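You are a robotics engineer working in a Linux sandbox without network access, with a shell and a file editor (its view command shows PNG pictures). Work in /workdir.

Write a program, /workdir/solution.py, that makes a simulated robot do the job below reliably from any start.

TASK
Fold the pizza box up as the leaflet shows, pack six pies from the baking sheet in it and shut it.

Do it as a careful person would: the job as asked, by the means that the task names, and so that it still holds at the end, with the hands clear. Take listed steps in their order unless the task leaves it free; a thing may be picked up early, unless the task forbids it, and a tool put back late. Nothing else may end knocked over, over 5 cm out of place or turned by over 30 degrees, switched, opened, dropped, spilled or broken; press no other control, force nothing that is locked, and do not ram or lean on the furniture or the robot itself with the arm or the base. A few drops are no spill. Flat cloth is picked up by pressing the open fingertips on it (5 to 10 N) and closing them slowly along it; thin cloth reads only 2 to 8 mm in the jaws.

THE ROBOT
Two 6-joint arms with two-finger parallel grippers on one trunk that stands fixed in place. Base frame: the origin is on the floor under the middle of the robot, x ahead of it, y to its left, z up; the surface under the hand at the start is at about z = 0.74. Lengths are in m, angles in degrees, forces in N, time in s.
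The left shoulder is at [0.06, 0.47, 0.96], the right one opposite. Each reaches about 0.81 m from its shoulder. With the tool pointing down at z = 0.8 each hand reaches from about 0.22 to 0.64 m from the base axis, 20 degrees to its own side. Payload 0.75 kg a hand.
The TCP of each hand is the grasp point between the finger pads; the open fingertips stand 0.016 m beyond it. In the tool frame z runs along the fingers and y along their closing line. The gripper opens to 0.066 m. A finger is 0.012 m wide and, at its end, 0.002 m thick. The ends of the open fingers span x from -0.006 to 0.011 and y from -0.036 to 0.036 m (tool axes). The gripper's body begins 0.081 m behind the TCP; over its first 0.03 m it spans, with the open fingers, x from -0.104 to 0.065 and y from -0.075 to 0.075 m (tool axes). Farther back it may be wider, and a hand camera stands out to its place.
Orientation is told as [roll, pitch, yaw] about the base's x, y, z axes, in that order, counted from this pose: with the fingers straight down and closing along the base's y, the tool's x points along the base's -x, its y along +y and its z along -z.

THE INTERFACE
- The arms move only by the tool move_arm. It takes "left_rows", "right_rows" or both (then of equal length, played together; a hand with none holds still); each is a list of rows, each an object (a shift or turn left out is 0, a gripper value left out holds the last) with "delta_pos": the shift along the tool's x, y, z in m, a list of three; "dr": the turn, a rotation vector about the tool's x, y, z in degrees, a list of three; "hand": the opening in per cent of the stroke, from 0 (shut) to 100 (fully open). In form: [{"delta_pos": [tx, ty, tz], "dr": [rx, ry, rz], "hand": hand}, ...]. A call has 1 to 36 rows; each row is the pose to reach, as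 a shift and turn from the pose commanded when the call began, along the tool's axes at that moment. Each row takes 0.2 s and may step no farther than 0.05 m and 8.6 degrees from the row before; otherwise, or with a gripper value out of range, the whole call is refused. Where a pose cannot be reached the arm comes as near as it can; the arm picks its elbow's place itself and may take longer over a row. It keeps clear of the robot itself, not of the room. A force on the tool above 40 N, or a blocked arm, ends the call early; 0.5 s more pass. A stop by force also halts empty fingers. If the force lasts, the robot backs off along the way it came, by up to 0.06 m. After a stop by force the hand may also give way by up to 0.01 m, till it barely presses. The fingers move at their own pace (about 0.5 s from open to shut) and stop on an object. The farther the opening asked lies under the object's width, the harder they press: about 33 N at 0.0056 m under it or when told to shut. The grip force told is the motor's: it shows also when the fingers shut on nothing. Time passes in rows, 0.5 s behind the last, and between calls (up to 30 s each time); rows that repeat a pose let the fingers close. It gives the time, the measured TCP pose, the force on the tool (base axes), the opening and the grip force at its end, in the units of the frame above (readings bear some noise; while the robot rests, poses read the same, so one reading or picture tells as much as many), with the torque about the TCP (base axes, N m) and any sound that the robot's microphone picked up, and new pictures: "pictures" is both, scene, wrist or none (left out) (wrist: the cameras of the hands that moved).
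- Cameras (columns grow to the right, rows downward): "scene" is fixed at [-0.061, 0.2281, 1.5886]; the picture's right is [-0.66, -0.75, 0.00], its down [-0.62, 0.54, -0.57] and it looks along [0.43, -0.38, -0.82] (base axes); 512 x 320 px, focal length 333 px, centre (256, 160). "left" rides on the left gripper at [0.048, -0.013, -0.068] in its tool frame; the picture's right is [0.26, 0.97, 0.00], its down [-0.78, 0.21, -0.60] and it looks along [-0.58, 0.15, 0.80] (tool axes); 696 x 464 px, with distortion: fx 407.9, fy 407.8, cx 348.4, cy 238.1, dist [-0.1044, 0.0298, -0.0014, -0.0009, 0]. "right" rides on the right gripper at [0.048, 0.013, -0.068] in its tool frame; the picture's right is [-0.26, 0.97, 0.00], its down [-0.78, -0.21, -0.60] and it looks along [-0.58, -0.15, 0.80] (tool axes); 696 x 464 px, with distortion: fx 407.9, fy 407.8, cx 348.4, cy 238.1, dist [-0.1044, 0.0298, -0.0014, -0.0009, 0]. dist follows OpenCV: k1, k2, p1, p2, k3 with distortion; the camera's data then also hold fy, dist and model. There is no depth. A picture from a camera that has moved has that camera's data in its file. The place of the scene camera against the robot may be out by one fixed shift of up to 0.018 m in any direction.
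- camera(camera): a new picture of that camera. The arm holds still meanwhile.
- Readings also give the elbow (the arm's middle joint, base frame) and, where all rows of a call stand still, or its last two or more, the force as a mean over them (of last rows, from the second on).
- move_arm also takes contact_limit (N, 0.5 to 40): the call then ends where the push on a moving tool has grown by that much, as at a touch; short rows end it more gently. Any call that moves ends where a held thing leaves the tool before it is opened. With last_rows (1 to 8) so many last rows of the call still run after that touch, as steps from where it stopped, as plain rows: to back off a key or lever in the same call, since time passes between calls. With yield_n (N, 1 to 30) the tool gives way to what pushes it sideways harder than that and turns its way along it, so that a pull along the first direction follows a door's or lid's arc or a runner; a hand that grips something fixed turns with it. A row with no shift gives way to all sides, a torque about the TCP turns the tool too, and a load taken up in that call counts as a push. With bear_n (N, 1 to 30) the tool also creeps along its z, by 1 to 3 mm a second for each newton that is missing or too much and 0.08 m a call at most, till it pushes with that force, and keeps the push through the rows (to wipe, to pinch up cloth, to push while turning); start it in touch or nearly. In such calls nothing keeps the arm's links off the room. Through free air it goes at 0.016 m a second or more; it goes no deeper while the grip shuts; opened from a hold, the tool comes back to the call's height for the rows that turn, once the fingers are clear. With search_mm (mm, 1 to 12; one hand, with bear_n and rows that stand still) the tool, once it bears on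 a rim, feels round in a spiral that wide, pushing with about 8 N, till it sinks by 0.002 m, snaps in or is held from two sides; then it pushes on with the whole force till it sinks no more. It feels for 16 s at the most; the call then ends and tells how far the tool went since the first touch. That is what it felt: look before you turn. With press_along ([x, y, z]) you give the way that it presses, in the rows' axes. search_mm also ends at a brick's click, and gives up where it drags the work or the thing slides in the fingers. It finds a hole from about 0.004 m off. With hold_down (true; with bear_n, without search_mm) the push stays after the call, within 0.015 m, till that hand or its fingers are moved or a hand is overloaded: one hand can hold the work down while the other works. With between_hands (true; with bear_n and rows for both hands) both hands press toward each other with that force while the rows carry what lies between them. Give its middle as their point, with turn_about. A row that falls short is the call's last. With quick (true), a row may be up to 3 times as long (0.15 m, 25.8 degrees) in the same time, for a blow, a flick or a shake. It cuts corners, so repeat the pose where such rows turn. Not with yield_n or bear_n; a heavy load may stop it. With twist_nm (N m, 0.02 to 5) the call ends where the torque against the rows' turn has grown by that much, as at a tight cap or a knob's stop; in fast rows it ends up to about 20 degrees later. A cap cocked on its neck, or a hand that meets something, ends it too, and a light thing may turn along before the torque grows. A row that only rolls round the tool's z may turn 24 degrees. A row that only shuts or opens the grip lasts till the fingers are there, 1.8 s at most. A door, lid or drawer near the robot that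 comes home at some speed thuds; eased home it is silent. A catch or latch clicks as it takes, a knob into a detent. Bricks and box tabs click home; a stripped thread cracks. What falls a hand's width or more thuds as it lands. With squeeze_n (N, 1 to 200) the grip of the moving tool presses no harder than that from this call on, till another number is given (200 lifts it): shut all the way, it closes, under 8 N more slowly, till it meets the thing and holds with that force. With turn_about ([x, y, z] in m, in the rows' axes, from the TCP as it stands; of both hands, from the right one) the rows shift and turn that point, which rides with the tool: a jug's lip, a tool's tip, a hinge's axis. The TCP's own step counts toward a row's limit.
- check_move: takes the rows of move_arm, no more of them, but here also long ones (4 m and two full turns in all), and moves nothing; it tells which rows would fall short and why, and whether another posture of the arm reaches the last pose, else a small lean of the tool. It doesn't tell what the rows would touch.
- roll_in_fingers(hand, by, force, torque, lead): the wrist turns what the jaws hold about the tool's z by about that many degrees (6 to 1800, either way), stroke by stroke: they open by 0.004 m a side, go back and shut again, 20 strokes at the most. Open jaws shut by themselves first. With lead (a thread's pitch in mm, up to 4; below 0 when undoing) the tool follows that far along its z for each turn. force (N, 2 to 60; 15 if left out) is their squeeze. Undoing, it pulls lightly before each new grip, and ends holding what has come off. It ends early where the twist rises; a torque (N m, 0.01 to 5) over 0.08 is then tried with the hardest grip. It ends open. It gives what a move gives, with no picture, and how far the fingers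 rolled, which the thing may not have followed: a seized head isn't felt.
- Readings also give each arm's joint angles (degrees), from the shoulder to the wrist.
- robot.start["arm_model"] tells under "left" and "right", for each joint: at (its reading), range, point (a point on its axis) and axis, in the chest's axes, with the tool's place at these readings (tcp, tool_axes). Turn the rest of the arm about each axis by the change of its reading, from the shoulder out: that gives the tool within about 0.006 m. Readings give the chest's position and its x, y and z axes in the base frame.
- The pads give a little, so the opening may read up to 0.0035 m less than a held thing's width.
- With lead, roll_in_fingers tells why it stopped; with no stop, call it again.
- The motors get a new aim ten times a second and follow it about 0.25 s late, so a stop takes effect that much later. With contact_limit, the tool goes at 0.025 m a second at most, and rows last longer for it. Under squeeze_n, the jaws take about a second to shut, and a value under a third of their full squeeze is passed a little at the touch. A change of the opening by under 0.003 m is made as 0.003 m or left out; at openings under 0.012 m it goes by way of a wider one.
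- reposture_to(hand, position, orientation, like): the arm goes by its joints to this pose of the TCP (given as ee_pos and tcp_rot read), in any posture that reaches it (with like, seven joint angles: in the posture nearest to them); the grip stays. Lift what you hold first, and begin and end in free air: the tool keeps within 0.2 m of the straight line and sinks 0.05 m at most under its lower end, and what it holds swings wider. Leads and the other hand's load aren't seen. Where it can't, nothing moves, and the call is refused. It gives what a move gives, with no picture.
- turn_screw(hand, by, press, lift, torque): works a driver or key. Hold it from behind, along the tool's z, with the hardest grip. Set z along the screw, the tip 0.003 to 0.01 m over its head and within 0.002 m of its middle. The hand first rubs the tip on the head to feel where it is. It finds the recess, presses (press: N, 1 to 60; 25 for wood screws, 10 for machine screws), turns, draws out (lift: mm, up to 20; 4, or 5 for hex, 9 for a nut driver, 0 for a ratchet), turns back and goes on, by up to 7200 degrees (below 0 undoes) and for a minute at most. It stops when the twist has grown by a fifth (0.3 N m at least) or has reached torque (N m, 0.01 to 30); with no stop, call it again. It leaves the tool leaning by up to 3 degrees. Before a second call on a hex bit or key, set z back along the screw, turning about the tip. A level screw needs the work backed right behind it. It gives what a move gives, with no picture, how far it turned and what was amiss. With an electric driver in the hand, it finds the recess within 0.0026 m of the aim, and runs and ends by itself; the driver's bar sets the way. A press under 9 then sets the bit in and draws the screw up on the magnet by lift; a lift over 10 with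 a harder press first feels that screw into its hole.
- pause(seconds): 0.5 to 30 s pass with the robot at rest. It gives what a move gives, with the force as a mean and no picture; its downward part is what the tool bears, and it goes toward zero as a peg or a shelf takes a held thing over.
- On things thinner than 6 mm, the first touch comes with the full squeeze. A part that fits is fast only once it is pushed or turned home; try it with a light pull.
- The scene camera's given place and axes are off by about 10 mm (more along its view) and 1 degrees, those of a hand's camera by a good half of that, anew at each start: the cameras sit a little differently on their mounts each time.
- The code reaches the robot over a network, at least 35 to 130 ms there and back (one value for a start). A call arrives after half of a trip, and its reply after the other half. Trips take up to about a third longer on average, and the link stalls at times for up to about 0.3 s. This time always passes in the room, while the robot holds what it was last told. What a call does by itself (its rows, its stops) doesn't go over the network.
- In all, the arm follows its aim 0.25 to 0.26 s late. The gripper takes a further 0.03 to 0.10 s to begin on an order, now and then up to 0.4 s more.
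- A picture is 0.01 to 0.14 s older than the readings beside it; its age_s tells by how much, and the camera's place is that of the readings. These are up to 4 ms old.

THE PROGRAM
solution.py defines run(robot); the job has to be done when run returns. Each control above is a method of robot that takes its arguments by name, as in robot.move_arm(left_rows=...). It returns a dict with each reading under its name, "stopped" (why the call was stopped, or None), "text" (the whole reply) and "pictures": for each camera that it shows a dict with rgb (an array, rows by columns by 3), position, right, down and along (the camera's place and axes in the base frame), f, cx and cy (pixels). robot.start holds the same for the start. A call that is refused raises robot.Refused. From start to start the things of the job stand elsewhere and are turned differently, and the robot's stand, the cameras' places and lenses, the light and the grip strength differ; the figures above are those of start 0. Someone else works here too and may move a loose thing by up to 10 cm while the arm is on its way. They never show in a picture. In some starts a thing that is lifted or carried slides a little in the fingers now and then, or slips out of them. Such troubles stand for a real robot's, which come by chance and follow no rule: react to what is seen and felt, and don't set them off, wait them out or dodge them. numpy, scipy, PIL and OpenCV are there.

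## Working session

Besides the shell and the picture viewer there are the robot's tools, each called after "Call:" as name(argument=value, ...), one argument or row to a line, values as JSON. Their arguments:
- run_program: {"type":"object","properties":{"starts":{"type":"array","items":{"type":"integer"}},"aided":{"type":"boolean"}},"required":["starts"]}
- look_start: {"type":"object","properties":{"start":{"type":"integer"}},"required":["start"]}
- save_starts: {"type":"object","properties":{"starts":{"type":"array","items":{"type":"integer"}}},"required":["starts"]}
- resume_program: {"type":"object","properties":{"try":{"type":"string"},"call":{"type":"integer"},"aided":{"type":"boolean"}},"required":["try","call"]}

Start 0 reads:
t: 0.0
left_ee_pos: [0.3211, 0.1468, 1.0502]
left_tcp_rot: [0.6, 0.5, -0.2]
left_force: [0.5, 0.0, 0.3]
left_moment: [0.01, 0.0, -0.06]
left_gripper_width: 0.0659
left_grip_force: 0.1
left_joint angles: [51.0, 11.6, 0.0, 77.0, 0.1, 92.4, 50.8]
left_elbow: [0.1351, 0.378, 1.242]
right_ee_pos: [0.3195, -0.1501, 1.0551]
right_tcp_rot: [-0.7, 0.4, 0.2]
right_force: [-0.9, 0.2, -0.6]
right_moment: [0.02, -0.02, 0.01]
right_gripper_width: 0.0659
right_grip_force: 0.0
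right_joint angles: [51.0, 10.9, 0.0, 76.9, -0.1, 93.0, 50.8]
right_elbow: [0.1321, -0.3808, 1.243]
chest position: [0.0001, 0.0, 0.9599]
chest axes: [[1.0, -0.0002, 0.0], [0.0002, 1.0, 0.0], [0.0, 0.0, 1.0]]
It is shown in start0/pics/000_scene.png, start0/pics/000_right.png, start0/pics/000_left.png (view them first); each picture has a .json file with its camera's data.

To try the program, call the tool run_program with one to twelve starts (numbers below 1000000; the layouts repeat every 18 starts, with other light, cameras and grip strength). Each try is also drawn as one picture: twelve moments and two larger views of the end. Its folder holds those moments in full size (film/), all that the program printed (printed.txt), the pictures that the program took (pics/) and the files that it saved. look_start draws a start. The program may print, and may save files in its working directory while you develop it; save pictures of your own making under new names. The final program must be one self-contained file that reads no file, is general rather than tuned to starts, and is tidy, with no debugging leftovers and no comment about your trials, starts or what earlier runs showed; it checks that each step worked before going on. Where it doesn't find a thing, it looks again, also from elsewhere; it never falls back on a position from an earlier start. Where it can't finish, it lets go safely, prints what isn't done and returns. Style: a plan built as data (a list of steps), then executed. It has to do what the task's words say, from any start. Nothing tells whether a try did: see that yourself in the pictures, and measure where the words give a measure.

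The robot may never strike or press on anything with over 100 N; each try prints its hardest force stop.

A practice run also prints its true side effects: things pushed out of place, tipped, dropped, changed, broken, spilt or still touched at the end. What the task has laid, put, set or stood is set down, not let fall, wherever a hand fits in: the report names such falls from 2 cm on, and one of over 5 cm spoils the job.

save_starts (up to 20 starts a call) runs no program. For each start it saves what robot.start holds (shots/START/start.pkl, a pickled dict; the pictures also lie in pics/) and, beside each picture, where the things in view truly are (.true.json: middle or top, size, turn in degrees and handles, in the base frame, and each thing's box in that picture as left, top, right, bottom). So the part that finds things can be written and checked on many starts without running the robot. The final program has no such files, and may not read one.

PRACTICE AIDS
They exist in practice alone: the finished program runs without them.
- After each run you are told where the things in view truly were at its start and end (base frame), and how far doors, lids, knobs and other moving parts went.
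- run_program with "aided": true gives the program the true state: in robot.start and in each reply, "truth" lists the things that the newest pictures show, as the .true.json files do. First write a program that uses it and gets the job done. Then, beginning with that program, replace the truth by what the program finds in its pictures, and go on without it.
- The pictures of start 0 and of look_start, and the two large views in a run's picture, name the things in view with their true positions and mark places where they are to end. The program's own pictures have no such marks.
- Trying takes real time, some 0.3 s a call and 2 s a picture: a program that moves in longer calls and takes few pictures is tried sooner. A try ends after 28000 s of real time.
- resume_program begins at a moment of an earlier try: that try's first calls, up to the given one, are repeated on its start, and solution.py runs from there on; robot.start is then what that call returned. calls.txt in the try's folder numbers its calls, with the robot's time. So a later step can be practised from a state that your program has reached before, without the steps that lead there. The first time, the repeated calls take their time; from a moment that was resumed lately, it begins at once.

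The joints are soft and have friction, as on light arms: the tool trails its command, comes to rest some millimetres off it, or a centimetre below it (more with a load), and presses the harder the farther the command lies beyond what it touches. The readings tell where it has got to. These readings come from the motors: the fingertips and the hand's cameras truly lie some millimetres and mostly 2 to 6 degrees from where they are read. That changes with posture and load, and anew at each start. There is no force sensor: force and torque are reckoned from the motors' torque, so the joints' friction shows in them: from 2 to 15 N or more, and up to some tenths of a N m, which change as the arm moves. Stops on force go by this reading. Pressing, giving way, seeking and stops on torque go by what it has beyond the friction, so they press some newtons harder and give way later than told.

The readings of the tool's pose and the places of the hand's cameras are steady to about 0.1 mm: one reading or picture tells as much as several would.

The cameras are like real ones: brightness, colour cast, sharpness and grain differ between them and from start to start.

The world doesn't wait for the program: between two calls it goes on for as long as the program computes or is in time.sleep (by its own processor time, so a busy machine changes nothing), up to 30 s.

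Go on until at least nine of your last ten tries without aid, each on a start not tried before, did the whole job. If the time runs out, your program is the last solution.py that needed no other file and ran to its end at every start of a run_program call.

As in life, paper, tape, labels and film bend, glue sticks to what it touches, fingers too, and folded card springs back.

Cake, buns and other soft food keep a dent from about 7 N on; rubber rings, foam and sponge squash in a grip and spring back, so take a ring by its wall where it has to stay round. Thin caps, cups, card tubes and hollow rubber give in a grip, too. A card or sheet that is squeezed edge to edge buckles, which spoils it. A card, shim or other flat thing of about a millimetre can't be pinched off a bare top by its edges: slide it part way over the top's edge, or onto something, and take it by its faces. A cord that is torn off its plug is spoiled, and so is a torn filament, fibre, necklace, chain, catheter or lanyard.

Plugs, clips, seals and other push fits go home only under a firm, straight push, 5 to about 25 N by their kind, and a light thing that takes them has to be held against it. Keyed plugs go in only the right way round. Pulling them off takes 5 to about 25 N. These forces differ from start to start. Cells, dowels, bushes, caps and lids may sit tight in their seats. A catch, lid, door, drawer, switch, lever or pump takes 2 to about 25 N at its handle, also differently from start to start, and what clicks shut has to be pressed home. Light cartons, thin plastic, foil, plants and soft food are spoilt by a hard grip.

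```bash
cd /workdir; ls -laR . | head -50; cat start0/pics/*.json
```

```text
.:
total 16
drwxr-xr-x  4 agent agent 4096 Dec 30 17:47 .
drwxr-xr-x 22 root  root  4096 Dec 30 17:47 ..
drwxr-xr-x  2 agent agent 4096 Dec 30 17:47 pics
drwxr-xr-x  3 agent agent 4096 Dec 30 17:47 start0

./pics:
total 8
drwxr-xr-x 2 agent agent 4096 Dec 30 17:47 .
drwxr-xr-x 4 agent agent 4096 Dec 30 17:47 ..

./start0:
total 12
drwxr-xr-x 3 agent agent 4096 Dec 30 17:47 .
drwxr-xr-x 4 agent agent 4096 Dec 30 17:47 ..
drwxr-xr-x 2 agent agent 4096 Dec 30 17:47 pics

./start0/pics:
total 1252
drwxr-xr-x 2 agent agent   4096 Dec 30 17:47 .
drwxr-xr-x 3 agent agent   4096 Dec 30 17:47 ..
-rw-r--r-- 1 agent agent    275 Jan  1  1970 000_left.json
-rw-r--r-- 1 agent agent 519150 Jan  1  1970 000_left.png
-rw-r--r-- 1 agent agent    280 Jan  1  1970 000_right.json
-rw-r--r-- 1 agent agent 439786 Jan  1  1970 000_right.png
-rw-r--r-- 1 agent agent    197 Jan  1  1970 000_scene.json
-rw-r--r-- 1 agent agent 298496 Jan  1  1970 000_scene.png
{"position": [0.2736, 0.1348, 1.1177], "right": [-0.252, 0.9676, 0.012], "down": [0.7814, 0.1962, 0.5925], "along": [0.571, 0.1587, -0.8054], "f": 407.9, "cx": 348.4, "cy": 238.1, "fy": 407.8, "dist": [-0.1044, 0.0298, -0.0014, -0.0009, 0], "model": "radial", "age_s": 0.031}{"position": [0.2725, -0.1367, 1.1222], "right": [0.2538, 0.9672, -0.0136], "down": [0.7793, -0.1961, 0.5952], "along": [0.573, -0.1615, -0.8034], "f": 407.9, "cx": 348.4, "cy": 238.1, "fy": 407.8, "dist": [-0.1044, 0.0298, -0.0014, -0.0009, 0], "model": "radial", "age_s": 0.035}{"position": [-0.061, 0.2281, 1.5886], "right": [-0.657, -0.7539, 0.0], "down": [-0.6184, 0.539, -0.5718], "along": [0.4311, -0.3757, -0.8204], "f": 332.7, "cx": 256.0, "cy": 160.0, "age_s": 0.062}
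```

View /workdir/start0/pics/000_scene.png

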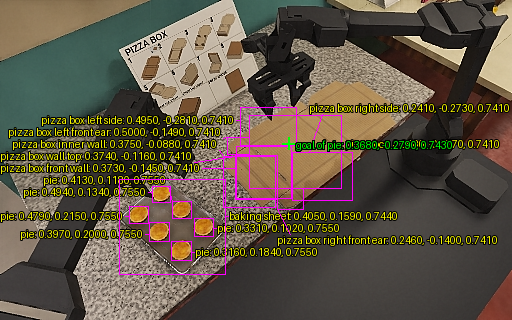

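View /workdir/start0/pics/000_right.png

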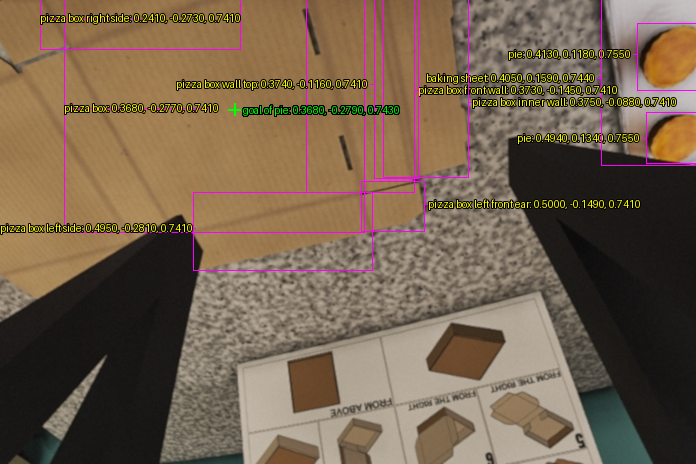

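View /workdir/start0/pics/000_left.png

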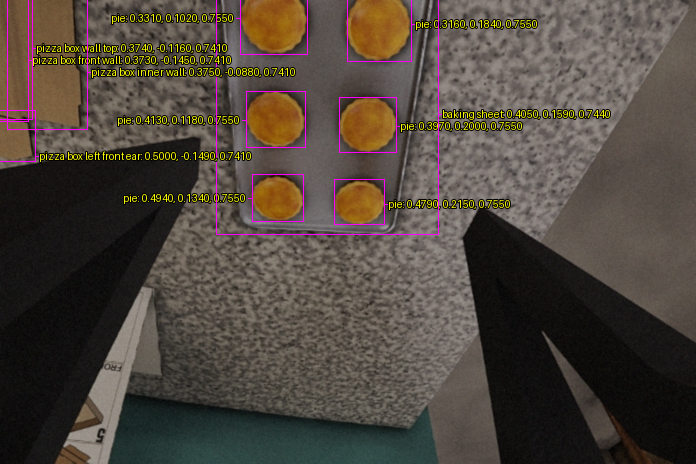

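Call:
save_starts(
  starts=[0,1,2,3,4,5,6,7,8,9,10,11,12,13,14,15,16,17],
)

```text
shots/0: start.pkl, pics/000_scene.true.json, pics/000_right.true.json, pics/000_left.true.json
shots/1: start.pkl, pics/000_scene.true.json, pics/000_right.true.json, pics/000_left.true.json
shots/2: start.pkl, pics/000_scene.true.json, pics/000_right.true.json, pics/000_left.true.json
shots/3: start.pkl, pics/000_scene.true.json, pics/000_right.true.json, pics/000_left.true.json
shots/4: start.pkl, pics/000_scene.true.json, pics/000_right.true.json, pics/000_left.true.json
shots/5: start.pkl, pics/000_scene.true.json, pics/000_right.true.json, pics/000_left.true.json
shots/6: start.pkl, pics/000_scene.true.json, pics/000_right.true.json, pics/000_left.true.json
shots/7: start.pkl, pics/000_scene.true.json, pics/000_right.true.json, pics/000_left.true.json
shots/8: start.pkl, pics/000_scene.true.json, pics/000_right.true.json, pics/000_left.true.json
shots/9: start.pkl, pics/000_scene.true.json, pics/000_right.true.json, pics/000_left.true.json
shots/10: start.pkl, pics/000_scene.true.json, pics/000_right.true.json, pics/000_left.true.json
shots/11: start.pkl, pics/000_scene.true.json, pics/000_right.true.json, pics/000_left.true.json
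shots/12: start.pkl, pics/000_scene.true.json, pics/000_right.true.json, pics/000_left.true.json
shots/13: start.pkl, pics/000_scene.true.json, pics/000_right.true.json, pics/000_left.true.json
shots/14: start.pkl, pics/000_scene.true.json, pics/000_right.true.json, pics/000_left.true.json
shots/15: start.pkl, pics/000_scene.true.json, pics/000_right.true.json, pics/000_left.true.json
shots/16: start.pkl, pics/000_scene.true.json, pics/000_right.true.json, pics/000_left.true.json
shots/17: start.pkl, pics/000_scene.true.json, pics/000_right.true.json, pics/000_left.true.json
```

```bash
cd /workdir; nproc; free -g; python3 -c "import cv2,scipy,numpy,sys;print(cv2.__version__,scipy.__version__,numpy.__version__,sys.version)"; pip list 2>/dev/null
```

```text
2
               total        used        free      shared  buff/cache   available
Mem:               3           0           3           0           0           3
Swap:              0           0           0
4.12.0 1.16.1 2.3.5 3.13.15 (main, Aug  5 2026, 12:25:43) [GCC 15.3.0]
```

```bash
cd /workdir; ls shots/0 shots/0/pics; cat shots/0/pics/000_scene.true.json; echo; python3 -c "
import pickle
s=pickle.load(open('shots/0/start.pkl','rb'))
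for k,v in s.items():
    if k=='pictures':
        for c,p in v.items(): print(c,{a:(b if a!='rgb' else b.shape) for a,b in p.items()})
    else: print(k,':',v)
"
```

```text
shots/0:
pics
start.pkl

shots/0/pics:
000_left.json
000_left.png
000_left.true.json
000_right.json
000_right.png
000_right.true.json
000_scene.json
000_scene.png
000_scene.true.json
{"time_s": 0.0, "things": [{"name": "pizza box", "centre": [0.368, -0.277, 0.741], "size": [0.203, 0.213, 0.003], "yaw": 178.0, "tilt": 0, "foot_top_z": [0.74, 0.743], "box": [249, 115, 341, 188]}, {"name": "pie", "centre": [0.316, 0.184, 0.755], "size": [0.05, 0.05, 0.022], "yaw": -74.0, "tilt": 0, "foot_top_z": [0.744, 0.766], "box": [171, 241, 191, 260]}, {"name": "pizza box inside", "top": [0.368, -0.279, 0.743], "size": [0.176, 0.176], "yaw": 178.0}, {"name": "pie", "centre": [0.413, 0.118, 0.755], "size": [0.05, 0.05, 0.022], "yaw": 138.0, "tilt": 0, "foot_top_z": [0.744, 0.766], "box": [172, 201, 191, 218]}, {"name": "pie", "centre": [0.479, 0.215, 0.755], "size": [0.05, 0.05, 0.022], "yaw": -148.0, "tilt": 0, "foot_top_z": [0.744, 0.766], "box": [129, 206, 148, 223]}, {"name": "pie", "centre": [0.331, 0.102, 0.755], "size": [0.05, 0.05, 0.022], "yaw": 175.0, "tilt": 0, "foot_top_z": [0.744, 0.766], "box": [194, 218, 213, 236]}, {"name": "pie", "centre": [0.494, 0.134, 0.755], "size": [0.05, 0.05, 0.022], "yaw": 101.0, "tilt": 0, "foot_top_z": [0.744, 0.766], "box": [152, 186, 170, 202]}, {"name": "pie", "centre": [0.397, 0.2, 0.755], "size": [0.05, 0.05, 0.022], "yaw": -111.0, "tilt": 0, "foot_top_z": [0.744, 0.766], "box": [149, 222, 169, 241]}, {"name": "baking sheet", "centre": [0.405, 0.159, 0.744], "size": [0.17, 0.26, 0.009], "yaw": 101.0, "tilt": 0, "foot_top_z": [0.74, 0.749], "box": [119, 179, 225, 274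]}, {"name": "pizza box front wall", "centre": [0.373, -0.145, 0.741], "moves": "turns", "axis": [1.0, -0.03, 0.0], "pivot": [0.372, -0.17, 0.741], "now": -0.0, "shut_open": [90.0, 0.0], "box": [236, 146, 291, 198]}, {"name": "pizza box wall top", "centre": [0.374, -0.116, 0.741], "moves": "turns", "axis": [1.0, -0.03, 0.0], "pivot": [0.374, -0.119, 0.741], "now": -0.0, "shut_open": [90.0, 0.0], "box": [235, 155, 277, 199]}, {"name": "pizza box right front ear", "centre": [0.246, -0.14, 0.741], "handles": [[0.251, -0.118, 0.741]], "moves": "turns", "axis": [1.0, -0.03, 0.0], "pivot": [0.244, -0.169, 0.741], "now": -0.0, "shut_open": [90.0, 0.0], "box": [277, 188, 303, 209]}, {"name": "pizza box inner wall", "centre": [0.375, -0.088, 0.741], "handles": [[0.375, -0.07, 0.741]], "moves": "turns", "axis": [1.0, -0.03, 0.0], "pivot": [0.374, -0.113, 0.741], "now": 0.0, "shut_open": [90.0, 0.0], "box": [223, 156, 275, 207]}, {"name": "pizza box right side", "centre": [0.241, -0.273, 0.741], "moves": "turns", "axis": [0.03, 1.0, 0.0], "pivot": [0.267, -0.273, 0.741], "now": 0.0, "shut_open": [90.0, 0.0], "box": [292, 152, 352, 200]}, {"name": "pizza box left front ear", "centre": [0.5, -0.149, 0.741], "handles": [[0.49, -0.126, 0.741]], "moves": "turns", "axis": [1.0, -0.03, 0.0], "pivot": [0.499, -0.178, 0.741], "now": -0.0, "shut_open": [90.0, 0.0], "box": [227, 137, 249, 154]}, {"name": "pizza box left side", "centre": [0.495, -0.281, 0.741], "moves": "turns", "axis": [-0.03, -1.0, 0.0], "pivot": [0.47, -0.28, 0.741], "now": 0.0, "shut_open": [90.0, 0.0], "box": [240, 107, 296, 145]}]}
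stopped : None
text : t: 0.0
left_ee_pos: [0.3211, 0.1468, 1.0502]
left_tcp_rot: [0.6, 0.5, -0.2]
left_force: [0.5, 0.0, 0.3]
left_moment: [0.01, 0.0, -0.06]
left_gripper_width: 0.0659
left_grip_force: 0.1
left_joint angles: [51.0, 11.6, 0.0, 77.0, 0.1, 92.4, 50.8]
left_elbow: [0.1351, 0.378, 1.242]
right_ee_pos: [0.3195, -0.1501, 1.0551]
right_tcp_rot: [-0.7, 0.4, 0.2]
right_force: [-0.9, 0.2, -0.6]
right_moment: [0.02, -0.02, 0.01]
right_gripper_width: 0.0659
right_grip_force: 0.0
right_joint angles: [51.0, 10.9, 0.0, 76.9, -0.1, 93.0, 50.8]
right_elbow: [0.1321, -0.3808, 1.243]
chest position: [0.0001, 0.0, 0.9599]
chest axes: [[1.0, -0.0002, 0.0], [0.0002, 1.0, 0.0], [0.0, 0.0, 1.0]]
t : 0.0
left_ee_pos : [0.3211, 0.1468, 1.0502]
left_tcp_rot : [0.6, 0.5, -0.2]
left_force : [0.5, 0.0, 0.3]
left_moment : [0.01, 0.0, -0.06]
left_gripper_width : 0.0659
left_grip_force : 0.1
left_joint angles : [51.0, 11.6, 0.0, 77.0, 0.1, 92.4, 50.8]
left_elbow : [0.1351, 0.378, 1.242]
right_ee_pos : [0.3195, -0.1501, 1.0551]
right_tcp_rot : [-0.7, 0.4, 0.2]
right_force : [-0.9, 0.2, -0.6]
right_moment : [0.02, -0.02, 0.01]
right_gripper_width : 0.0659
right_grip_force : 0.0
right_joint angles : [51.0, 10.9, 0.0, 76.9, -0.1, 93.0, 50.8]
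right_elbow : [0.1321, -0.3808, 1.243]
chest position : [0.0001, 0.0, 0.9599]
chest axes : [[1.0, -0.0002, 0.0], [0.0002, 1.0, 0.0], [0.0, 0.0, 1.0]]
scene {'position': array([-0.061 ,  0.2281,  1.5886]), 'right': array([-0.657 , -0.7539,  0.    ]), 'down': array([-0.6184,  0.539 , -0.5718]), 'along': array([ 0.4311, -0.3757, -0.8204]), 'f': 332.7, 'cx': 256.0, 'cy': 160.0, 'age_s': 0.062, 'rgb': (320, 512, 3)}
right {'position': array([ 0.2725, -0.1367,  1.1222]), 'right': array([ 0.2538,  0.9672, -0.0136]), 'down': array([ 0.7793, -0.1961,  0.5952]), 'along': array([ 0.573 , -0.1615, -0.8034]), 'f': 407.9, 'cx': 348.4, 'cy': 238.1, 'fy': 407.8, 'dist': array([-0.1044,  0.0298, -0.0014, -0.0009,  0.    ]), 'model': 'radial', 'age_s': 0.035, 'rgb': (464, 696, 3)}
left {'position': array([0.2736, 0.1348, 1.1177]), 'right': array([-0.252 ,  0.9676,  0.012 ]), 'down': array([0.7814, 0.1962, 0.5925]), 'along': array([ 0.571 ,  0.1587, -0.8054]), 'f': 407.9, 'cx': 348.4, 'cy': 238.1, 'fy': 407.8, 'dist': array([-0.1044,  0.0298, -0.0014, -0.0009,  0.    ]), 'model': 'radial', 'age_s': 0.031, 'rgb': (464, 696, 3)}
arm_model : {'left': {'at': [51.04, 11.55, 0.0, 76.96, 0.06, 92.35, 50.83], 'range': [[-175.0, 175.0], [-104.0, 70.0], [0.0, 0.0], [2.0, 178.0], [-175.0, 175.0], [-105.0, 126.0], [-175.0, 175.0]], 'point': [[0.06, 0.47, -0.0481], [0.06, 0.47, 0.0], [0.06, 0.47, 0.0], [0.1345, 0.3779, 0.282], [0.2602, 0.2224, 0.2872], [0.323, 0.1447, 0.2898], [0.3219, 0.1459, 0.1851]], 'axis': [[0.0, 0.0, -1.0], [0.7776, 0.6287, 0.0], [0.0, 0.0, 0.0], [0.7776, 0.6287, 0.0], [-0.6285, 0.7774, -0.026], [0.7776, 0.6287, -0.0011], [0.0103, -0.011, 0.9999]], 'slides': [False, False, False, False, False, False, False], 'tcp': [0.321, 0.1469, 0.0901], 'tool_axes': [[-1.0, 0.003, 0.0096], [0.0031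, 0.9999, 0.011], [-0.0096, 0.011, -0.9999]]}, 'right': {'at': [51.01, 10.87, 0.0, 76.95, -0.09, 92.98, 50.78], 'range': [[-175.0, 175.0], [-104.0, 70.0], [0.0, 0.0], [2.0, 178.0], [-175.0, 175.0], [-105.0, 126.0], [-175.0, 175.0]], 'point': [[0.06, -0.47, -0.048], [0.06, -0.47, 0.0], [0.06, -0.47, 0.0], [0.1324, -0.3806, 0.2834], [0.2581, -0.2252, 0.291], [0.321, -0.1475, 0.2948], [0.3202, -0.1488, 0.1901]], 'axis': [[0.0, 0.0, 1.0], [-0.7773, 0.6291, 0.0], [0.0, 0.0, 0.0], [-0.7773, 0.6291, 0.0], [0.6287, 0.7767, 0.0381], [-0.7773, 0.6292, -0.0015], [-0.0076, -0.0118, -0.9999]], 'slides': [False, False, False, False, False, False, False], 'tcp': [0.3195, -0.1499, 0.0951], 'tool_axes': [[-1.0, -0.0031, 0.0068], [-0.0032, 0.9999, -0.0118], [-0.0068, -0.0118, -0.9999]]}}
```

```bash
cd /workdir; python3 -c "
from PIL import Image
ims=[Image.open(f'shots/{i}/pics/000_scene.png') for i in range(18)]
for k in range(2):
    M=Image.new('RGB',(512*3,320*3))
    for j in range(9): M.paste(ims[k*9+j],((j%3)*512,(j//3)*320))
    M.save(f'pics/m{k}.png')
"
```

```text
(no output)
```

View /workdir/pics/m0.png

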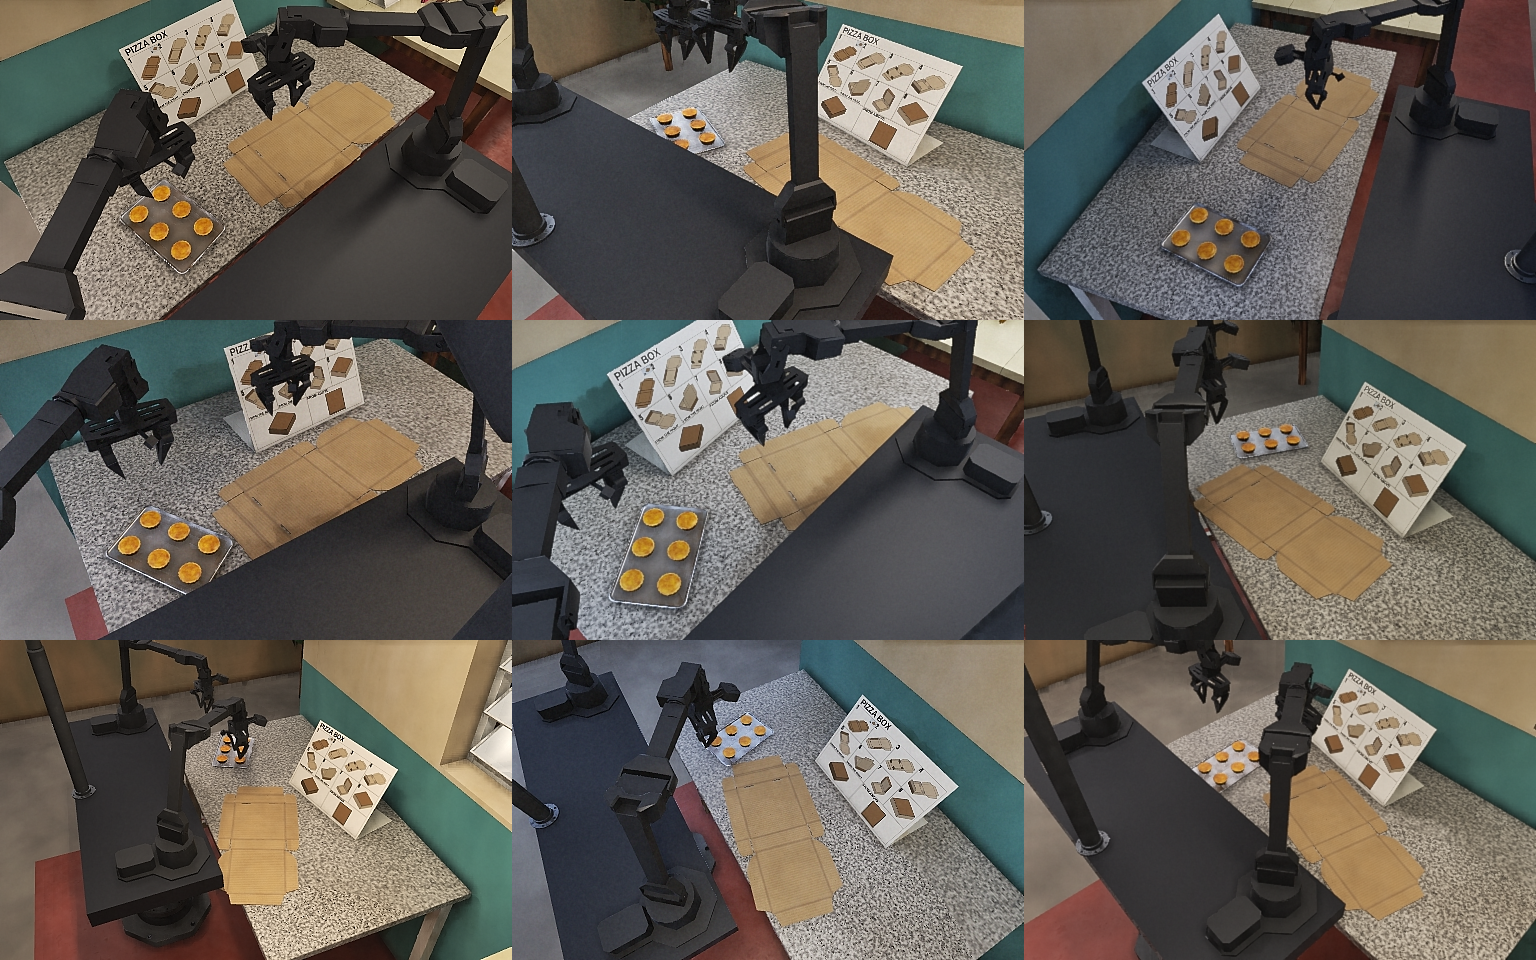

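View /workdir/pics/m1.png

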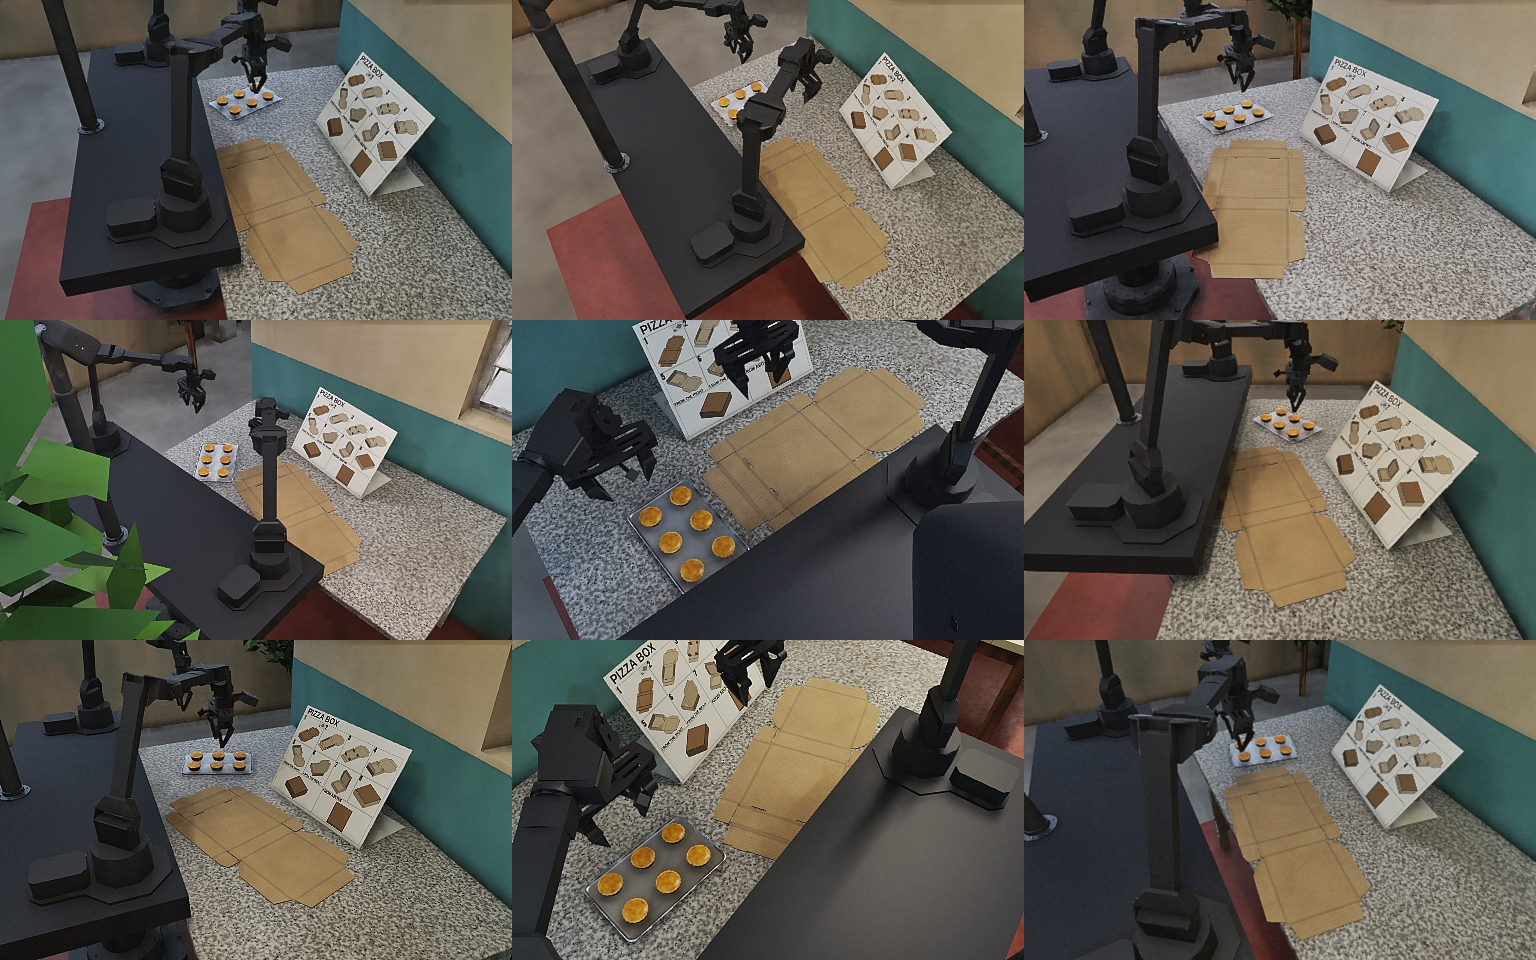

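```bash
cd /workdir; python3 -c "
import json,pickle
for i in range(18):
    T={}
    pies=[]
    for c in ['scene','left','right']:
        for t in json.load(open(f'shots/{i}/pics/000_{c}.true.json'))['things']:
            if t['name']=='pie':
                if t['centre'] not in [p['centre'] for p in pies]: pies.append(t)
            else: T[t['name']]=t
    b=T['pizza box'];s=T.get('baking sheet')
    st=pickle.load(open(f'shots/{i}/start.pkl','rb'))
    print(i,b['centre'],b['size'],b['yaw'],'sheet',s['centre'],s['size'],s['yaw'],len(pies),pies[0]['size'],st['chest position'], st['arm_model']['right']['point'][0], st['right_ee_pos'])
    if i in (2,6):
        for k,v in T.items(): print('    ',{a:b for a,b in v.items() if a!='box'})
"
```

```text
0 [0.368, -0.277, 0.741] [0.203, 0.213, 0.003] 178.0 sheet [0.405, 0.159, 0.744] [0.17, 0.26, 0.009] 101.0 6 [0.05, 0.05, 0.022] [0.0001, 0.0, 0.9599] [0.06, -0.47, -0.048] [0.3195, -0.1501, 1.0551]
1 [0.398, -0.317, 0.741] [0.203, 0.213, 0.003] 166.0 sheet [0.325, 0.131, 0.744] [0.17, 0.26, 0.009] 155.0 6 [0.05, 0.05, 0.022] [0.0, -0.0001, 0.9601] [0.06, -0.47, -0.048] [0.2668, -0.1091, 1.0636]Traceback (most recent call last):
  File "<string>", line 13, in <module>
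    print(i,b['centre'],b['size'],b['yaw'],'sheet',s['centre'],s['size'],s['yaw'],len(pies),pies[0]['size'],st['chest position'], st['arm_model']['right']['point'][0], st['right_ee_pos'])
                                                   ~^^^^^^^^^^
TypeError: 'NoneType' object is not subscriptable
```

```bash
cd /workdir; python3 -c "
import json,pickle
for i in range(18):
    T={}
    pies=[]
    for c in ['scene','left','right']:
        for t in json.load(open(f'shots/{i}/pics/000_{c}.true.json'))['things']:
            if t['name']=='pie':
                if t['centre'] not in [p['centre'] for p in pies]: pies.append(t)
            else: T[t['name']]=t
    b=T['pizza box'];s=T.get('baking sheet',dict(centre=0,size=0,yaw=0))
    st=pickle.load(open(f'shots/{i}/start.pkl','rb'))
    print(i,b['centre'],b['size'],b['yaw'],'sheet',s['centre'],s['size'],s['yaw'],len(pies),pies[0]['size'], st['right_ee_pos'],st['left_ee_pos'])
    if i in (2,6):
        for k,v in T.items(): print('    ',{a:b for a,b in v.items() if a!='box'})
"
```

```text
0 [0.368, -0.277, 0.741] [0.203, 0.213, 0.003] 178.0 sheet [0.405, 0.159, 0.744] [0.17, 0.26, 0.009] 101.0 6 [0.05, 0.05, 0.022] [0.3195, -0.1501, 1.0551] [0.3211, 0.1468, 1.0502]
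1 [0.398, -0.317, 0.741] [0.203, 0.213, 0.003] 166.0 sheet [0.325, 0.131, 0.744] [0.17, 0.26, 0.009] 155.0 6 [0.05, 0.05, 0.022] [0.2668, -0.1091, 1.0636] [0.3746, 0.1826, 0.9801]
2 [0.45, -0.35, 0.741] [0.203, 0.213, 0.003] 167.0 sheet 0 0 0 6 [0.05, 0.05, 0.022] [0.3626, -0.2067, 1.0333] [0.3416, 0.6984, 1.0452]
     {'name': 'pizza box', 'centre': [0.45, -0.35, 0.741], 'size': [0.203, 0.213, 0.003], 'yaw': 167.0, 'tilt': 0, 'foot_top_z': [0.74, 0.743]}
     {'name': 'pizza box inside', 'top': [0.449, -0.352, 0.743], 'size': [0.176, 0.176], 'yaw': 167.0}
     {'name': 'pizza box right front ear', 'centre': [0.356, -0.192, 0.741], 'handles': [[0.365, -0.171, 0.741]], 'moves': 'turns', 'axis': [0.97, -0.23, 0.0], 'pivot': [0.349, -0.221, 0.741], 'now': -0.0, 'shut_open': [90.0, 0.0]}
     {'name': 'pizza box front wall', 'centre': [0.48, -0.221, 0.741], 'moves': 'turns', 'axis': [0.97, -0.23, 0.0], 'pivot': [0.474, -0.246, 0.741], 'now': -0.0, 'shut_open': [90.0, 0.0]}
     {'name': 'pizza box right side', 'centre': [0.326, -0.321, 0.741], 'moves': 'turns', 'axis': [0.23, 0.97, 0.0], 'pivot': [0.351, -0.327, 0.741], 'now': 0.0, 'shut_open': [90.0, 0.0]}
     {'name': 'pizza box wall top', 'centre': [0.486, -0.193, 0.741], 'moves': 'turns', 'axis': [0.97, -0.23, 0.0], 'pivot': [0.486, -0.197, 0.741], 'now': -0.0, 'shut_open': [90.0, 0.0]}
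     {'name': 'pizza box inner wall', 'centre': [0.493, -0.166, 0.741], 'handles': [[0.497, -0.149, 0.741]], 'moves': 'turns', 'axis': [0.97, -0.23, 0.0], 'pivot': [0.487, -0.19, 0.741], 'now': 0.0, 'shut_open': [90.0, 0.0]}
     {'name': 'pizza box left front ear', 'centre': [0.604, -0.25, 0.741], 'handles': [[0.599, -0.226, 0.741]], 'moves': 'turns', 'axis': [0.97, -0.23, 0.0], 'pivot': [0.598, -0.279, 0.741], 'now': -0.0, 'shut_open': [90.0, 0.0]}
     {'name': 'pizza box right back ear', 'centre': [0.296, -0.45, 0.741], 'handles': [[0.295, -0.472, 0.741]], 'moves': 'turns', 'axis': [-0.97, 0.23, 0.0], 'pivot': [0.302, -0.422, 0.741], 'now': 0.0, 'shut_open': [90.0, 0.0]}
     {'name': 'pizza box left side', 'centre': [0.574, -0.379, 0.741], 'moves': 'turns', 'axis': [-0.23, -0.97, 0.0], 'pivot': [0.549, -0.373, 0.741], 'now': 0.0, 'shut_open': [90.0, 0.0]}
3 [0.329, -0.242, 0.741] [0.203, 0.213, 0.003] -172.0 sheet [0.351, 0.113, 0.744] [0.17, 0.26, 0.009] 124.0 6 [0.05, 0.05, 0.022] [0.4371, -0.2477, 0.9686] [0.3313, 0.1227, 1.0545]
4 [0.301, -0.274, 0.741] [0.203, 0.213, 0.003] 161.0 sheet [0.399, 0.172, 0.744] [0.17, 0.26, 0.009] -144.0 6 [0.05, 0.05, 0.022] [0.2779, -0.0751, 1.0402] [0.3794, 0.2608, 1.0226]
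5 [0.393, -0.109, 0.741] [0.203, 0.213, 0.003] -163.0 sheet [0.561, 0.212, 0.744] [0.17, 0.26, 0.009] 80.0 6 [0.05, 0.05, 0.022] [0.2816, -0.0609, 1.0637] [0.3776, 0.2914, 1.0361]
6 [0.412, -0.313, 0.741] [0.203, 0.213, 0.003] 157.0 sheet [0.475, 0.182, 0.744] [0.17, 0.26, 0.009] 153.0 6 [0.05, 0.05, 0.022] [0.3862, -0.155, 0.9773] [0.3613, 0.2081, 0.9919]
     {'name': 'pizza box', 'centre': [0.412, -0.313, 0.741], 'size': [0.203, 0.213, 0.003], 'yaw': 157.0, 'tilt': 0, 'foot_top_z': [0.74, 0.743]}
     {'name': 'pizza box inside', 'top': [0.412, -0.315, 0.743], 'size': [0.176, 0.176], 'yaw': 157.0}
     {'name': 'pizza box right front ear', 'centre': [0.346, -0.142, 0.741], 'handles': [[0.359, -0.123, 0.741]], 'moves': 'turns', 'axis': [0.92, -0.39, 0.0], 'pivot': [0.334, -0.169, 0.741], 'now': -0.0, 'shut_open': [90.0, 0.0]}
     {'name': 'pizza box front wall', 'centre': [0.463, -0.191, 0.741], 'moves': 'turns', 'axis': [0.92, -0.39, 0.0], 'pivot': [0.453, -0.215, 0.741], 'now': -0.0, 'shut_open': [90.0, 0.0]}
     {'name': 'pizza box wall top', 'centre': [0.475, -0.165, 0.741], 'moves': 'turns', 'axis': [0.92, -0.39, 0.0], 'pivot': [0.473, -0.168, 0.741], 'now': -0.0, 'shut_open': [90.0, 0.0]}
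     {'name': 'pizza box inner wall', 'centre': [0.486, -0.139, 0.741], 'handles': [[0.492, -0.123, 0.741]], 'moves': 'turns', 'axis': [0.92, -0.39, 0.0], 'pivot': [0.476, -0.162, 0.741], 'now': 0.0, 'shut_open': [90.0, 0.0]}
     {'name': 'pizza box right side', 'centre': [0.295, -0.264, 0.741], 'moves': 'turns', 'axis': [0.39, 0.92, 0.0], 'pivot': [0.319, -0.274, 0.741], 'now': 0.0, 'shut_open': [90.0, 0.0]}
     {'name': 'baking sheet', 'centre': [0.475, 0.182, 0.744], 'size': [0.17, 0.26, 0.009], 'yaw': 153.0, 'tilt': 0, 'foot_top_z': [0.74, 0.749]}
     {'name': 'pizza box left front ear', 'centre': [0.581, -0.24, 0.741], 'handles': [[0.58, -0.215, 0.741]], 'moves': 'turns', 'axis': [0.92, -0.39, 0.0], 'pivot': [0.57, -0.268, 0.741], 'now': -0.0, 'shut_open': [90.0, 0.0]}
     {'name': 'pizza box left side', 'centre': [0.53, -0.363, 0.741], 'moves': 'turns', 'axis': [-0.39, -0.92, 0.0], 'pivot': [0.506, -0.353, 0.741], 'now': 0.0, 'shut_open': [90.0, 0.0]}
7 [0.467, -0.282, 0.741] [0.203, 0.213, 0.003] 166.0 sheet [0.512, 0.06, 0.744] [0.17, 0.26, 0.009] -76.0 6 [0.05, 0.05, 0.022] [0.3233, -0.1423, 1.0623] [0.4159, 0.7696, 0.9658]
8 [0.43, -0.295, 0.741] [0.203, 0.213, 0.003] 166.0 sheet [0.343, 0.092, 0.744] [0.17, 0.26, 0.009] -85.0 6 [0.05, 0.05, 0.022] [0.3604, -0.2106, 1.0438] [0.2793, 0.0733, 1.0462]
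9 [0.303, -0.294, 0.741] [0.203, 0.213, 0.003] -169.0 sheet [0.358, 0.182, 0.744] [0.17, 0.26, 0.009] 115.0 6 [0.05, 0.05, 0.022] [0.3229, -0.142, 1.0067] [0.3696, 0.1941, 1.0235]
10 [0.314, -0.386, 0.741] [0.203, 0.213, 0.003] 177.0 sheet [0.371, 0.08, 0.744] [0.17, 0.26, 0.009] -90.0 6 [0.05, 0.05, 0.022] [0.4045, -0.248, 1.0411] [0.3469, 0.0604, 1.021]
11 [0.385, -0.356, 0.741] [0.203, 0.213, 0.003] 153.0 sheet [0.466, 0.029, 0.744] [0.17, 0.26, 0.009] 99.0 6 [0.05, 0.05, 0.022] [0.3992, -0.2144, 0.9935] [0.3425, 0.087, 1.0222]
12 [0.404, -0.238, 0.741] [0.203, 0.213, 0.003] 160.0 sheet [0.368, 0.117, 0.744] [0.17, 0.26, 0.009] -51.0 6 [0.05, 0.05, 0.022] [0.3888, -0.1494, 0.945] [0.354, 0.2211, 0.9924]
13 [0.348, -0.313, 0.741] [0.203, 0.213, 0.003] -178.0 sheet [0.322, 0.01, 0.744] [0.17, 0.26, 0.009] -86.0 6 [0.05, 0.05, 0.022] [0.3548, -0.2204, 1.054] [0.3452, 0.0711, 0.9969]
14 [0.3, -0.251, 0.741] [0.203, 0.213, 0.003] -161.0 sheet [0.363, 0.142, 0.744] [0.17, 0.26, 0.009] 43.0 6 [0.05, 0.05, 0.022] [0.3909, -0.1434, 0.9704] [0.3607, 0.211, 1.0472]
15 [0.393, -0.24, 0.741] [0.203, 0.213, 0.003] -160.0 sheet [0.457, 0.142, 0.744] [0.17, 0.26, 0.009] -111.0 6 [0.05, 0.05, 0.022] [0.3973, -0.1223, 0.9641] [0.3589, 0.2124, 0.9659]
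16 [0.287, -0.304, 0.741] [0.203, 0.213, 0.003] -165.0 sheet [0.39, 0.067, 0.744] [0.17, 0.26, 0.009] 173.0 6 [0.05, 0.05, 0.022] [0.3462, -0.2337, 1.0557] [0.3341, 0.1133, 1.0425]
17 [0.429, -0.147, 0.741] [0.203, 0.213, 0.003] 172.0 sheet [0.525, 0.179, 0.744] [0.17, 0.26, 0.009] 78.0 6 [0.05, 0.05, 0.022] [0.3441, -0.076, 0.9915] [0.4062, 0.2417, 1.0355]
```

```bash
cd /workdir; mkdir -p dev; cat > dev/base0.py <<'EOF'
import numpy as np, cv2, pickle, os
from scipy.spatial.transform import Rotation as Rot
R0=np.diag([-1.,1,-1])
def rpy2R(r): return Rot.from_euler('xyz',r,degrees=True).as_matrix()@R0
def R2rpy(R): return Rot.from_matrix(R@R0).as_euler('xyz',degrees=True)
class Arm:
    def __init__(s,robot,side):
        s.robot=robot; s.side=side; s.last=robot.start
        s.p=np.array(robot.start[side+'_ee_pos']); s.R=rpy2R(robot.start[side+'_tcp_rot'])
    def rows(s,way,step=0.045,turn=8.):
        out=[]; p,R=s.p,s.R
        for (q,Q,h) in way:
            q=np.array(q,float)
            rv=Rot.from_matrix(R.T@Q).as_rotvec()
            n=max(1,int(np.ceil(max(np.linalg.norm(q-p)/step,np.degrees(np.linalg.norm(rv))/turn))))
            for i in range(1,n+1):
                out.append((p+(q-p)*i/n,R@Rot.from_rotvec(rv*i/n).as_matrix(),h))
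            p,R=q,Q
        return out
    def go(s,way,step=0.045,turn=8.,**kw):
        rows=s.rows(way,step,turn)
        while rows:
            ch,rows=rows[:36],rows[36:]
            rr=[]
            for p,R,h in ch:
                d=dict(delta_pos=list(map(float,s.R.T@(p-s.p))),dr=list(map(float,Rot.from_matrix(s.R.T@R).as_rotvec(degrees=True))))
                if h is not None: d['hand']=h
                rr.append(d)
            r=s.robot.move_arm(**{s.side+'_rows':rr},**kw)
            s.p,s.R=ch[-1][:2]; s.last=r
            if r['stopped']: print('STOP',r['text']); break
        return r
EOF
cat dev/base0.py > solution.py; cat >> solution.py <<'EOF'
def run(robot):
    print(os.getcwd(), os.listdir('.'))
    print([a for a in dir(robot) if not a.startswith('_')])
    A=Arm(robot,'right')
    log=[]
    for p,r in [((0.52,-0.2,1.0),(0,-25,0)),((0.56,-0.15,1.0),(0,-25,0)),((0.56,-0.27,1.0),(0,-25,0)),((0.56,-0.15,0.93),(0,-25,0)),((0.56,-0.27,0.93),(0,-25,0)),
                ((0.36,-0.28,1.05),(0,30,0)),((0.36,-0.5,1.05),(0,30,0)),((0.36,-0.15,0.9),(0,30,0)),((0.36,-0.4,0.9),(0,30,0)),((0.36,-0.6,0.9),(0,30,0))]:
        o=A.go([(p,rpy2R(r),None)],pictures='wrist')
        print(p,r); print(o['text'])
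        log.append(o)
    print(o.get('truth'))
    pickle.dump(log,open('log.pkl','wb'))
EOF
```

```text
(no output)
```

Call:
run_program(
  starts=[0],
  aided=true,
)

```text
start 0: the program ran to its end; ended at 16 s after 10 calls; force stops 0; side effects: none; picture: runs/002_start0/film.png
truly, at the start (base frame, m): pizza box middle [0.368, -0.277, 0.741], turned 178.0 degrees; pie middle [0.316, 0.184, 0.755], turned -74.0 degrees; pizza box inside top [0.368, -0.279, 0.743], turned 178.0 degrees; pie middle [0.413, 0.118, 0.755], turned 138.0 degrees; pie middle [0.479, 0.215, 0.755], turned -148.0 degrees; pie middle [0.331, 0.102, 0.755], turned 175.0 degrees; pie middle [0.494, 0.134, 0.755], turned 101.0 degrees; pie middle [0.397, 0.2, 0.755], turned -111.0 degrees; baking sheet middle [0.405, 0.159, 0.744], turned 101.0 degrees; pizza box front wall middle [0.373, -0.145, 0.741], turned to -0.0 degrees (shut 90.0, open 0.0); pizza box wall top middle [0.374, -0.116, 0.741], turned to -0.0 degrees (shut 90.0, open 0.0); pizza box right front ear middle [0.246, -0.14, 0.741], turned to -0.0 degrees (shut 90.0, open 0.0); pizza box inner wall middle [0.375, -0.088, 0.741], turned to 0.0 degrees (shut 90.0, open 0.0); pizza box right side middle [0.241, -0.273, 0.741], turned to 0.0 degrees (shut 90.0, open 0.0); pizza box left front ear middle [0.5, -0.149, 0.741], turned to -0.0 degrees (shut 90.0, open 0.0); pizza box left side middle [0.495, -0.281, 0.741], turned to 0.0 degrees (shut 90.0, open 0.0)
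truly, at the end (base frame, m): pizza box middle [0.368, -0.277, 0.741], turned 178.0 degrees; pie middle [0.316, 0.184, 0.755], turned -74.0 degrees; pizza box inside top [0.368, -0.279, 0.743], turned 178.0 degrees; pie middle [0.413, 0.118, 0.755], turned 138.0 degrees; pie middle [0.479, 0.215, 0.755], turned -148.0 degrees; pie middle [0.331, 0.102, 0.755], turned 175.0 degrees; pie middle [0.494, 0.134, 0.755], turned 101.0 degrees; pie middle [0.397, 0.2, 0.755], turned -111.0 degrees; pizza box lid middle [0.359, -0.536, 0.741], turned to 0.0 degrees (shut 90.0, open 0.0); pizza box lid flap middle [0.355, -0.658, 0.741], turned to 0.0 degrees (shut 90.0, open 0.0); pizza box left lid wing middle [0.477, -0.544, 0.741], turned to 0.0 degrees (shut 90.0, open 0.0); pizza box right lid wing middle [0.242, -0.536, 0.741], turned to 0.0 degrees (shut 90.0, open 0.0); pizza box back wall middle [0.364, -0.409, 0.741], turned to -0.0 degrees (shut 90.0, open 0.0); pizza box left back ear middle [0.491, -0.413, 0.741], turned to 0.0 degrees (shut 90.0, open 0.0); pizza box right back ear middle [0.237, -0.404, 0.741], turned to 0.0 degrees (shut 90.0, open 0.0); baking sheet middle [0.405, 0.159, 0.744], turned 101.0 degrees
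truly, parts that move: pizza box front wall turns from 90 (shut) to 0 (open) degrees: -0 at the start, -0 to -0 on the way, -0 at the end; pizza box wall top turns from 90 (shut) to 0 (open) degrees: -0 at the start, -0 to -0 on the way, -0 at the end; pizza box right front ear turns from 90 (shut) to 0 (open) degrees: -0 at the start, -0 to -0 on the way, -0 at the end; pizza box inner wall turns from 90 (shut) to 0 (open) degrees: 0 at the start, 0 to 0 on the way, 0 at the end; pizza box right side turns from 90 (shut) to 0 (open) degrees: 0 at the start, 0 to 0 on the way, 0 at the end; pizza box left front ear turns from 90 (shut) to 0 (open) degrees: -0 at the start, -0 to -0 on the way, -0 at the end; pizza box left side turns from 90 (shut) to 0 (open) degrees: 0 at the start, 0 to 0 on the way, 0 at the end; pizza box left back ear turns from 90 (shut) to 0 (open) degrees: 0 at the start, 0 to 0 on the way, 0 at the end
re': [0.316, 0.184, 0.755], 'size': [0.05, 0.05, 0.022], 'yaw': -74.0, 'tilt': 0, 'foot_top_z': [0.744, 0.766]}, {'name': 'pizza box inside', 'top': [0.368, -0.279, 0.743], 'size': [0.176, 0.176], 'yaw': 178.0}, {'name': 'pie', 'centre': [0.413, 0.118, 0.755], 'size': [0.05, 0.05, 0.022], 'yaw': 138.0, 'tilt': 0, 'foot_top_z': [0.744, 0.766]}, {'name': 'pie', 'centre': [0.479, 0.215, 0.755], 'size': [0.05, 0.05, 0.022], 'yaw': -148.0, 'tilt': 0, 'foot_top_z': [0.744, 0.766]}, {'name': 'pie', 'centre': [0.331, 0.102, 0.755], 'size': [0.05, 0.05, 0.022], 'yaw': 175.0, 'tilt': 0, 'foot_top_z': [0.744, 0.766]}, {'name': 'pie', 'centre': [0.494, 0.134, 0.755], 'size': [0.05, 0.05, 0.022], 'yaw': 101.0, 'tilt': 0, 'foot_top_z': [0.744, 0.766]}, {'name': 'pie', 'centre': [0.397, 0.2, 0.755], 'size': [0.05, 0.05, 0.022], 'yaw': -111.0, 'tilt': 0, 'foot_top_z':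 [0.744, 0.766]}, {'name': 'pizza box lid', 'centre': [0.359, -0.536, 0.741], 'moves': 'turns', 'axis': [-1.0, 0.03, 0.0], 'pivot': [0.363, -0.434, 0.741], 'now': 0.0, 'shut_open': [90.0, 0.0]}, {'name': 'pizza box lid flap', 'centre': [0.355, -0.658, 0.741], 'handles': [[0.355, -0.672, 0.741]], 'moves': 'turns', 'axis': [-1.0, 0.03, 0.0], 'pivot': [0.356, -0.637, 0.741], 'now': 0.0, 'shut_open': [90.0, 0.0]}, {'name': 'pizza box left lid wing', 'centre': [0.477, -0.544, 0.741], 'handles': [[0.491, -0.556, 0.741]], 'moves': 'turns', 'axis': [-0.03, -1.0, 0.0], 'pivot': [0.456, -0.539, 0.741], 'now': 0.0, 'shut_open': [90.0, 0.0]}, {'name': 'pizza box right lid wing', 'centre': [0.242, -0.536, 0.741], 'handles': [[0.227, -0.547, 0.741]], 'moves': 'turns', 'axis': [0.03, 1.0, 0.0], 'pivot': [0.262, -0.533, 0.741], 'now': 0.0, 'shut_open': [90.0, 0.0]}, {'name': 'pizza box back wall', 'centre': [0.364, -0.409, 0.741], 'moves': 'turns', 'axis': [-1.0, 0.03, 0.0], 'pivot': [0.365, -0.383, 0.741], 'now': -0.0, 'shut_open': [90.0, 0.0]}, {'name': 'pizza box left back ear', 'centre': [0.491, -0.413, 0.741], 'handles': [[0.48, -0.434, 0.741]], 'moves': 'turns', 'axis': [-1.0, 0.03, 0.0], 'pivot': [0.492, -0.384, 0.741], 'now': 0.0, 'shut_open': [90.0, 0.0]}, {'name': 'pizza box right back ear', 'centre': [0.237, -0.404, 0.741], 'handles': [[0.24, -0.426, 0.741]], 'moves': 'turns', 'axis': [-1.0, 0.03, 0.0], 'pivot': [0.237, -0.376, 0.741], 'now': 0.0, 'shut_open': [90.0, 0.0]}, {'name': 'baking sheet', 'centre': [0.405, 0.159, 0.744], 'size': [0.17, 0.26, 0.009], 'yaw': 101.0, 'tilt': 0, 'foot_top_z': [0.74, 0.749]}]
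```

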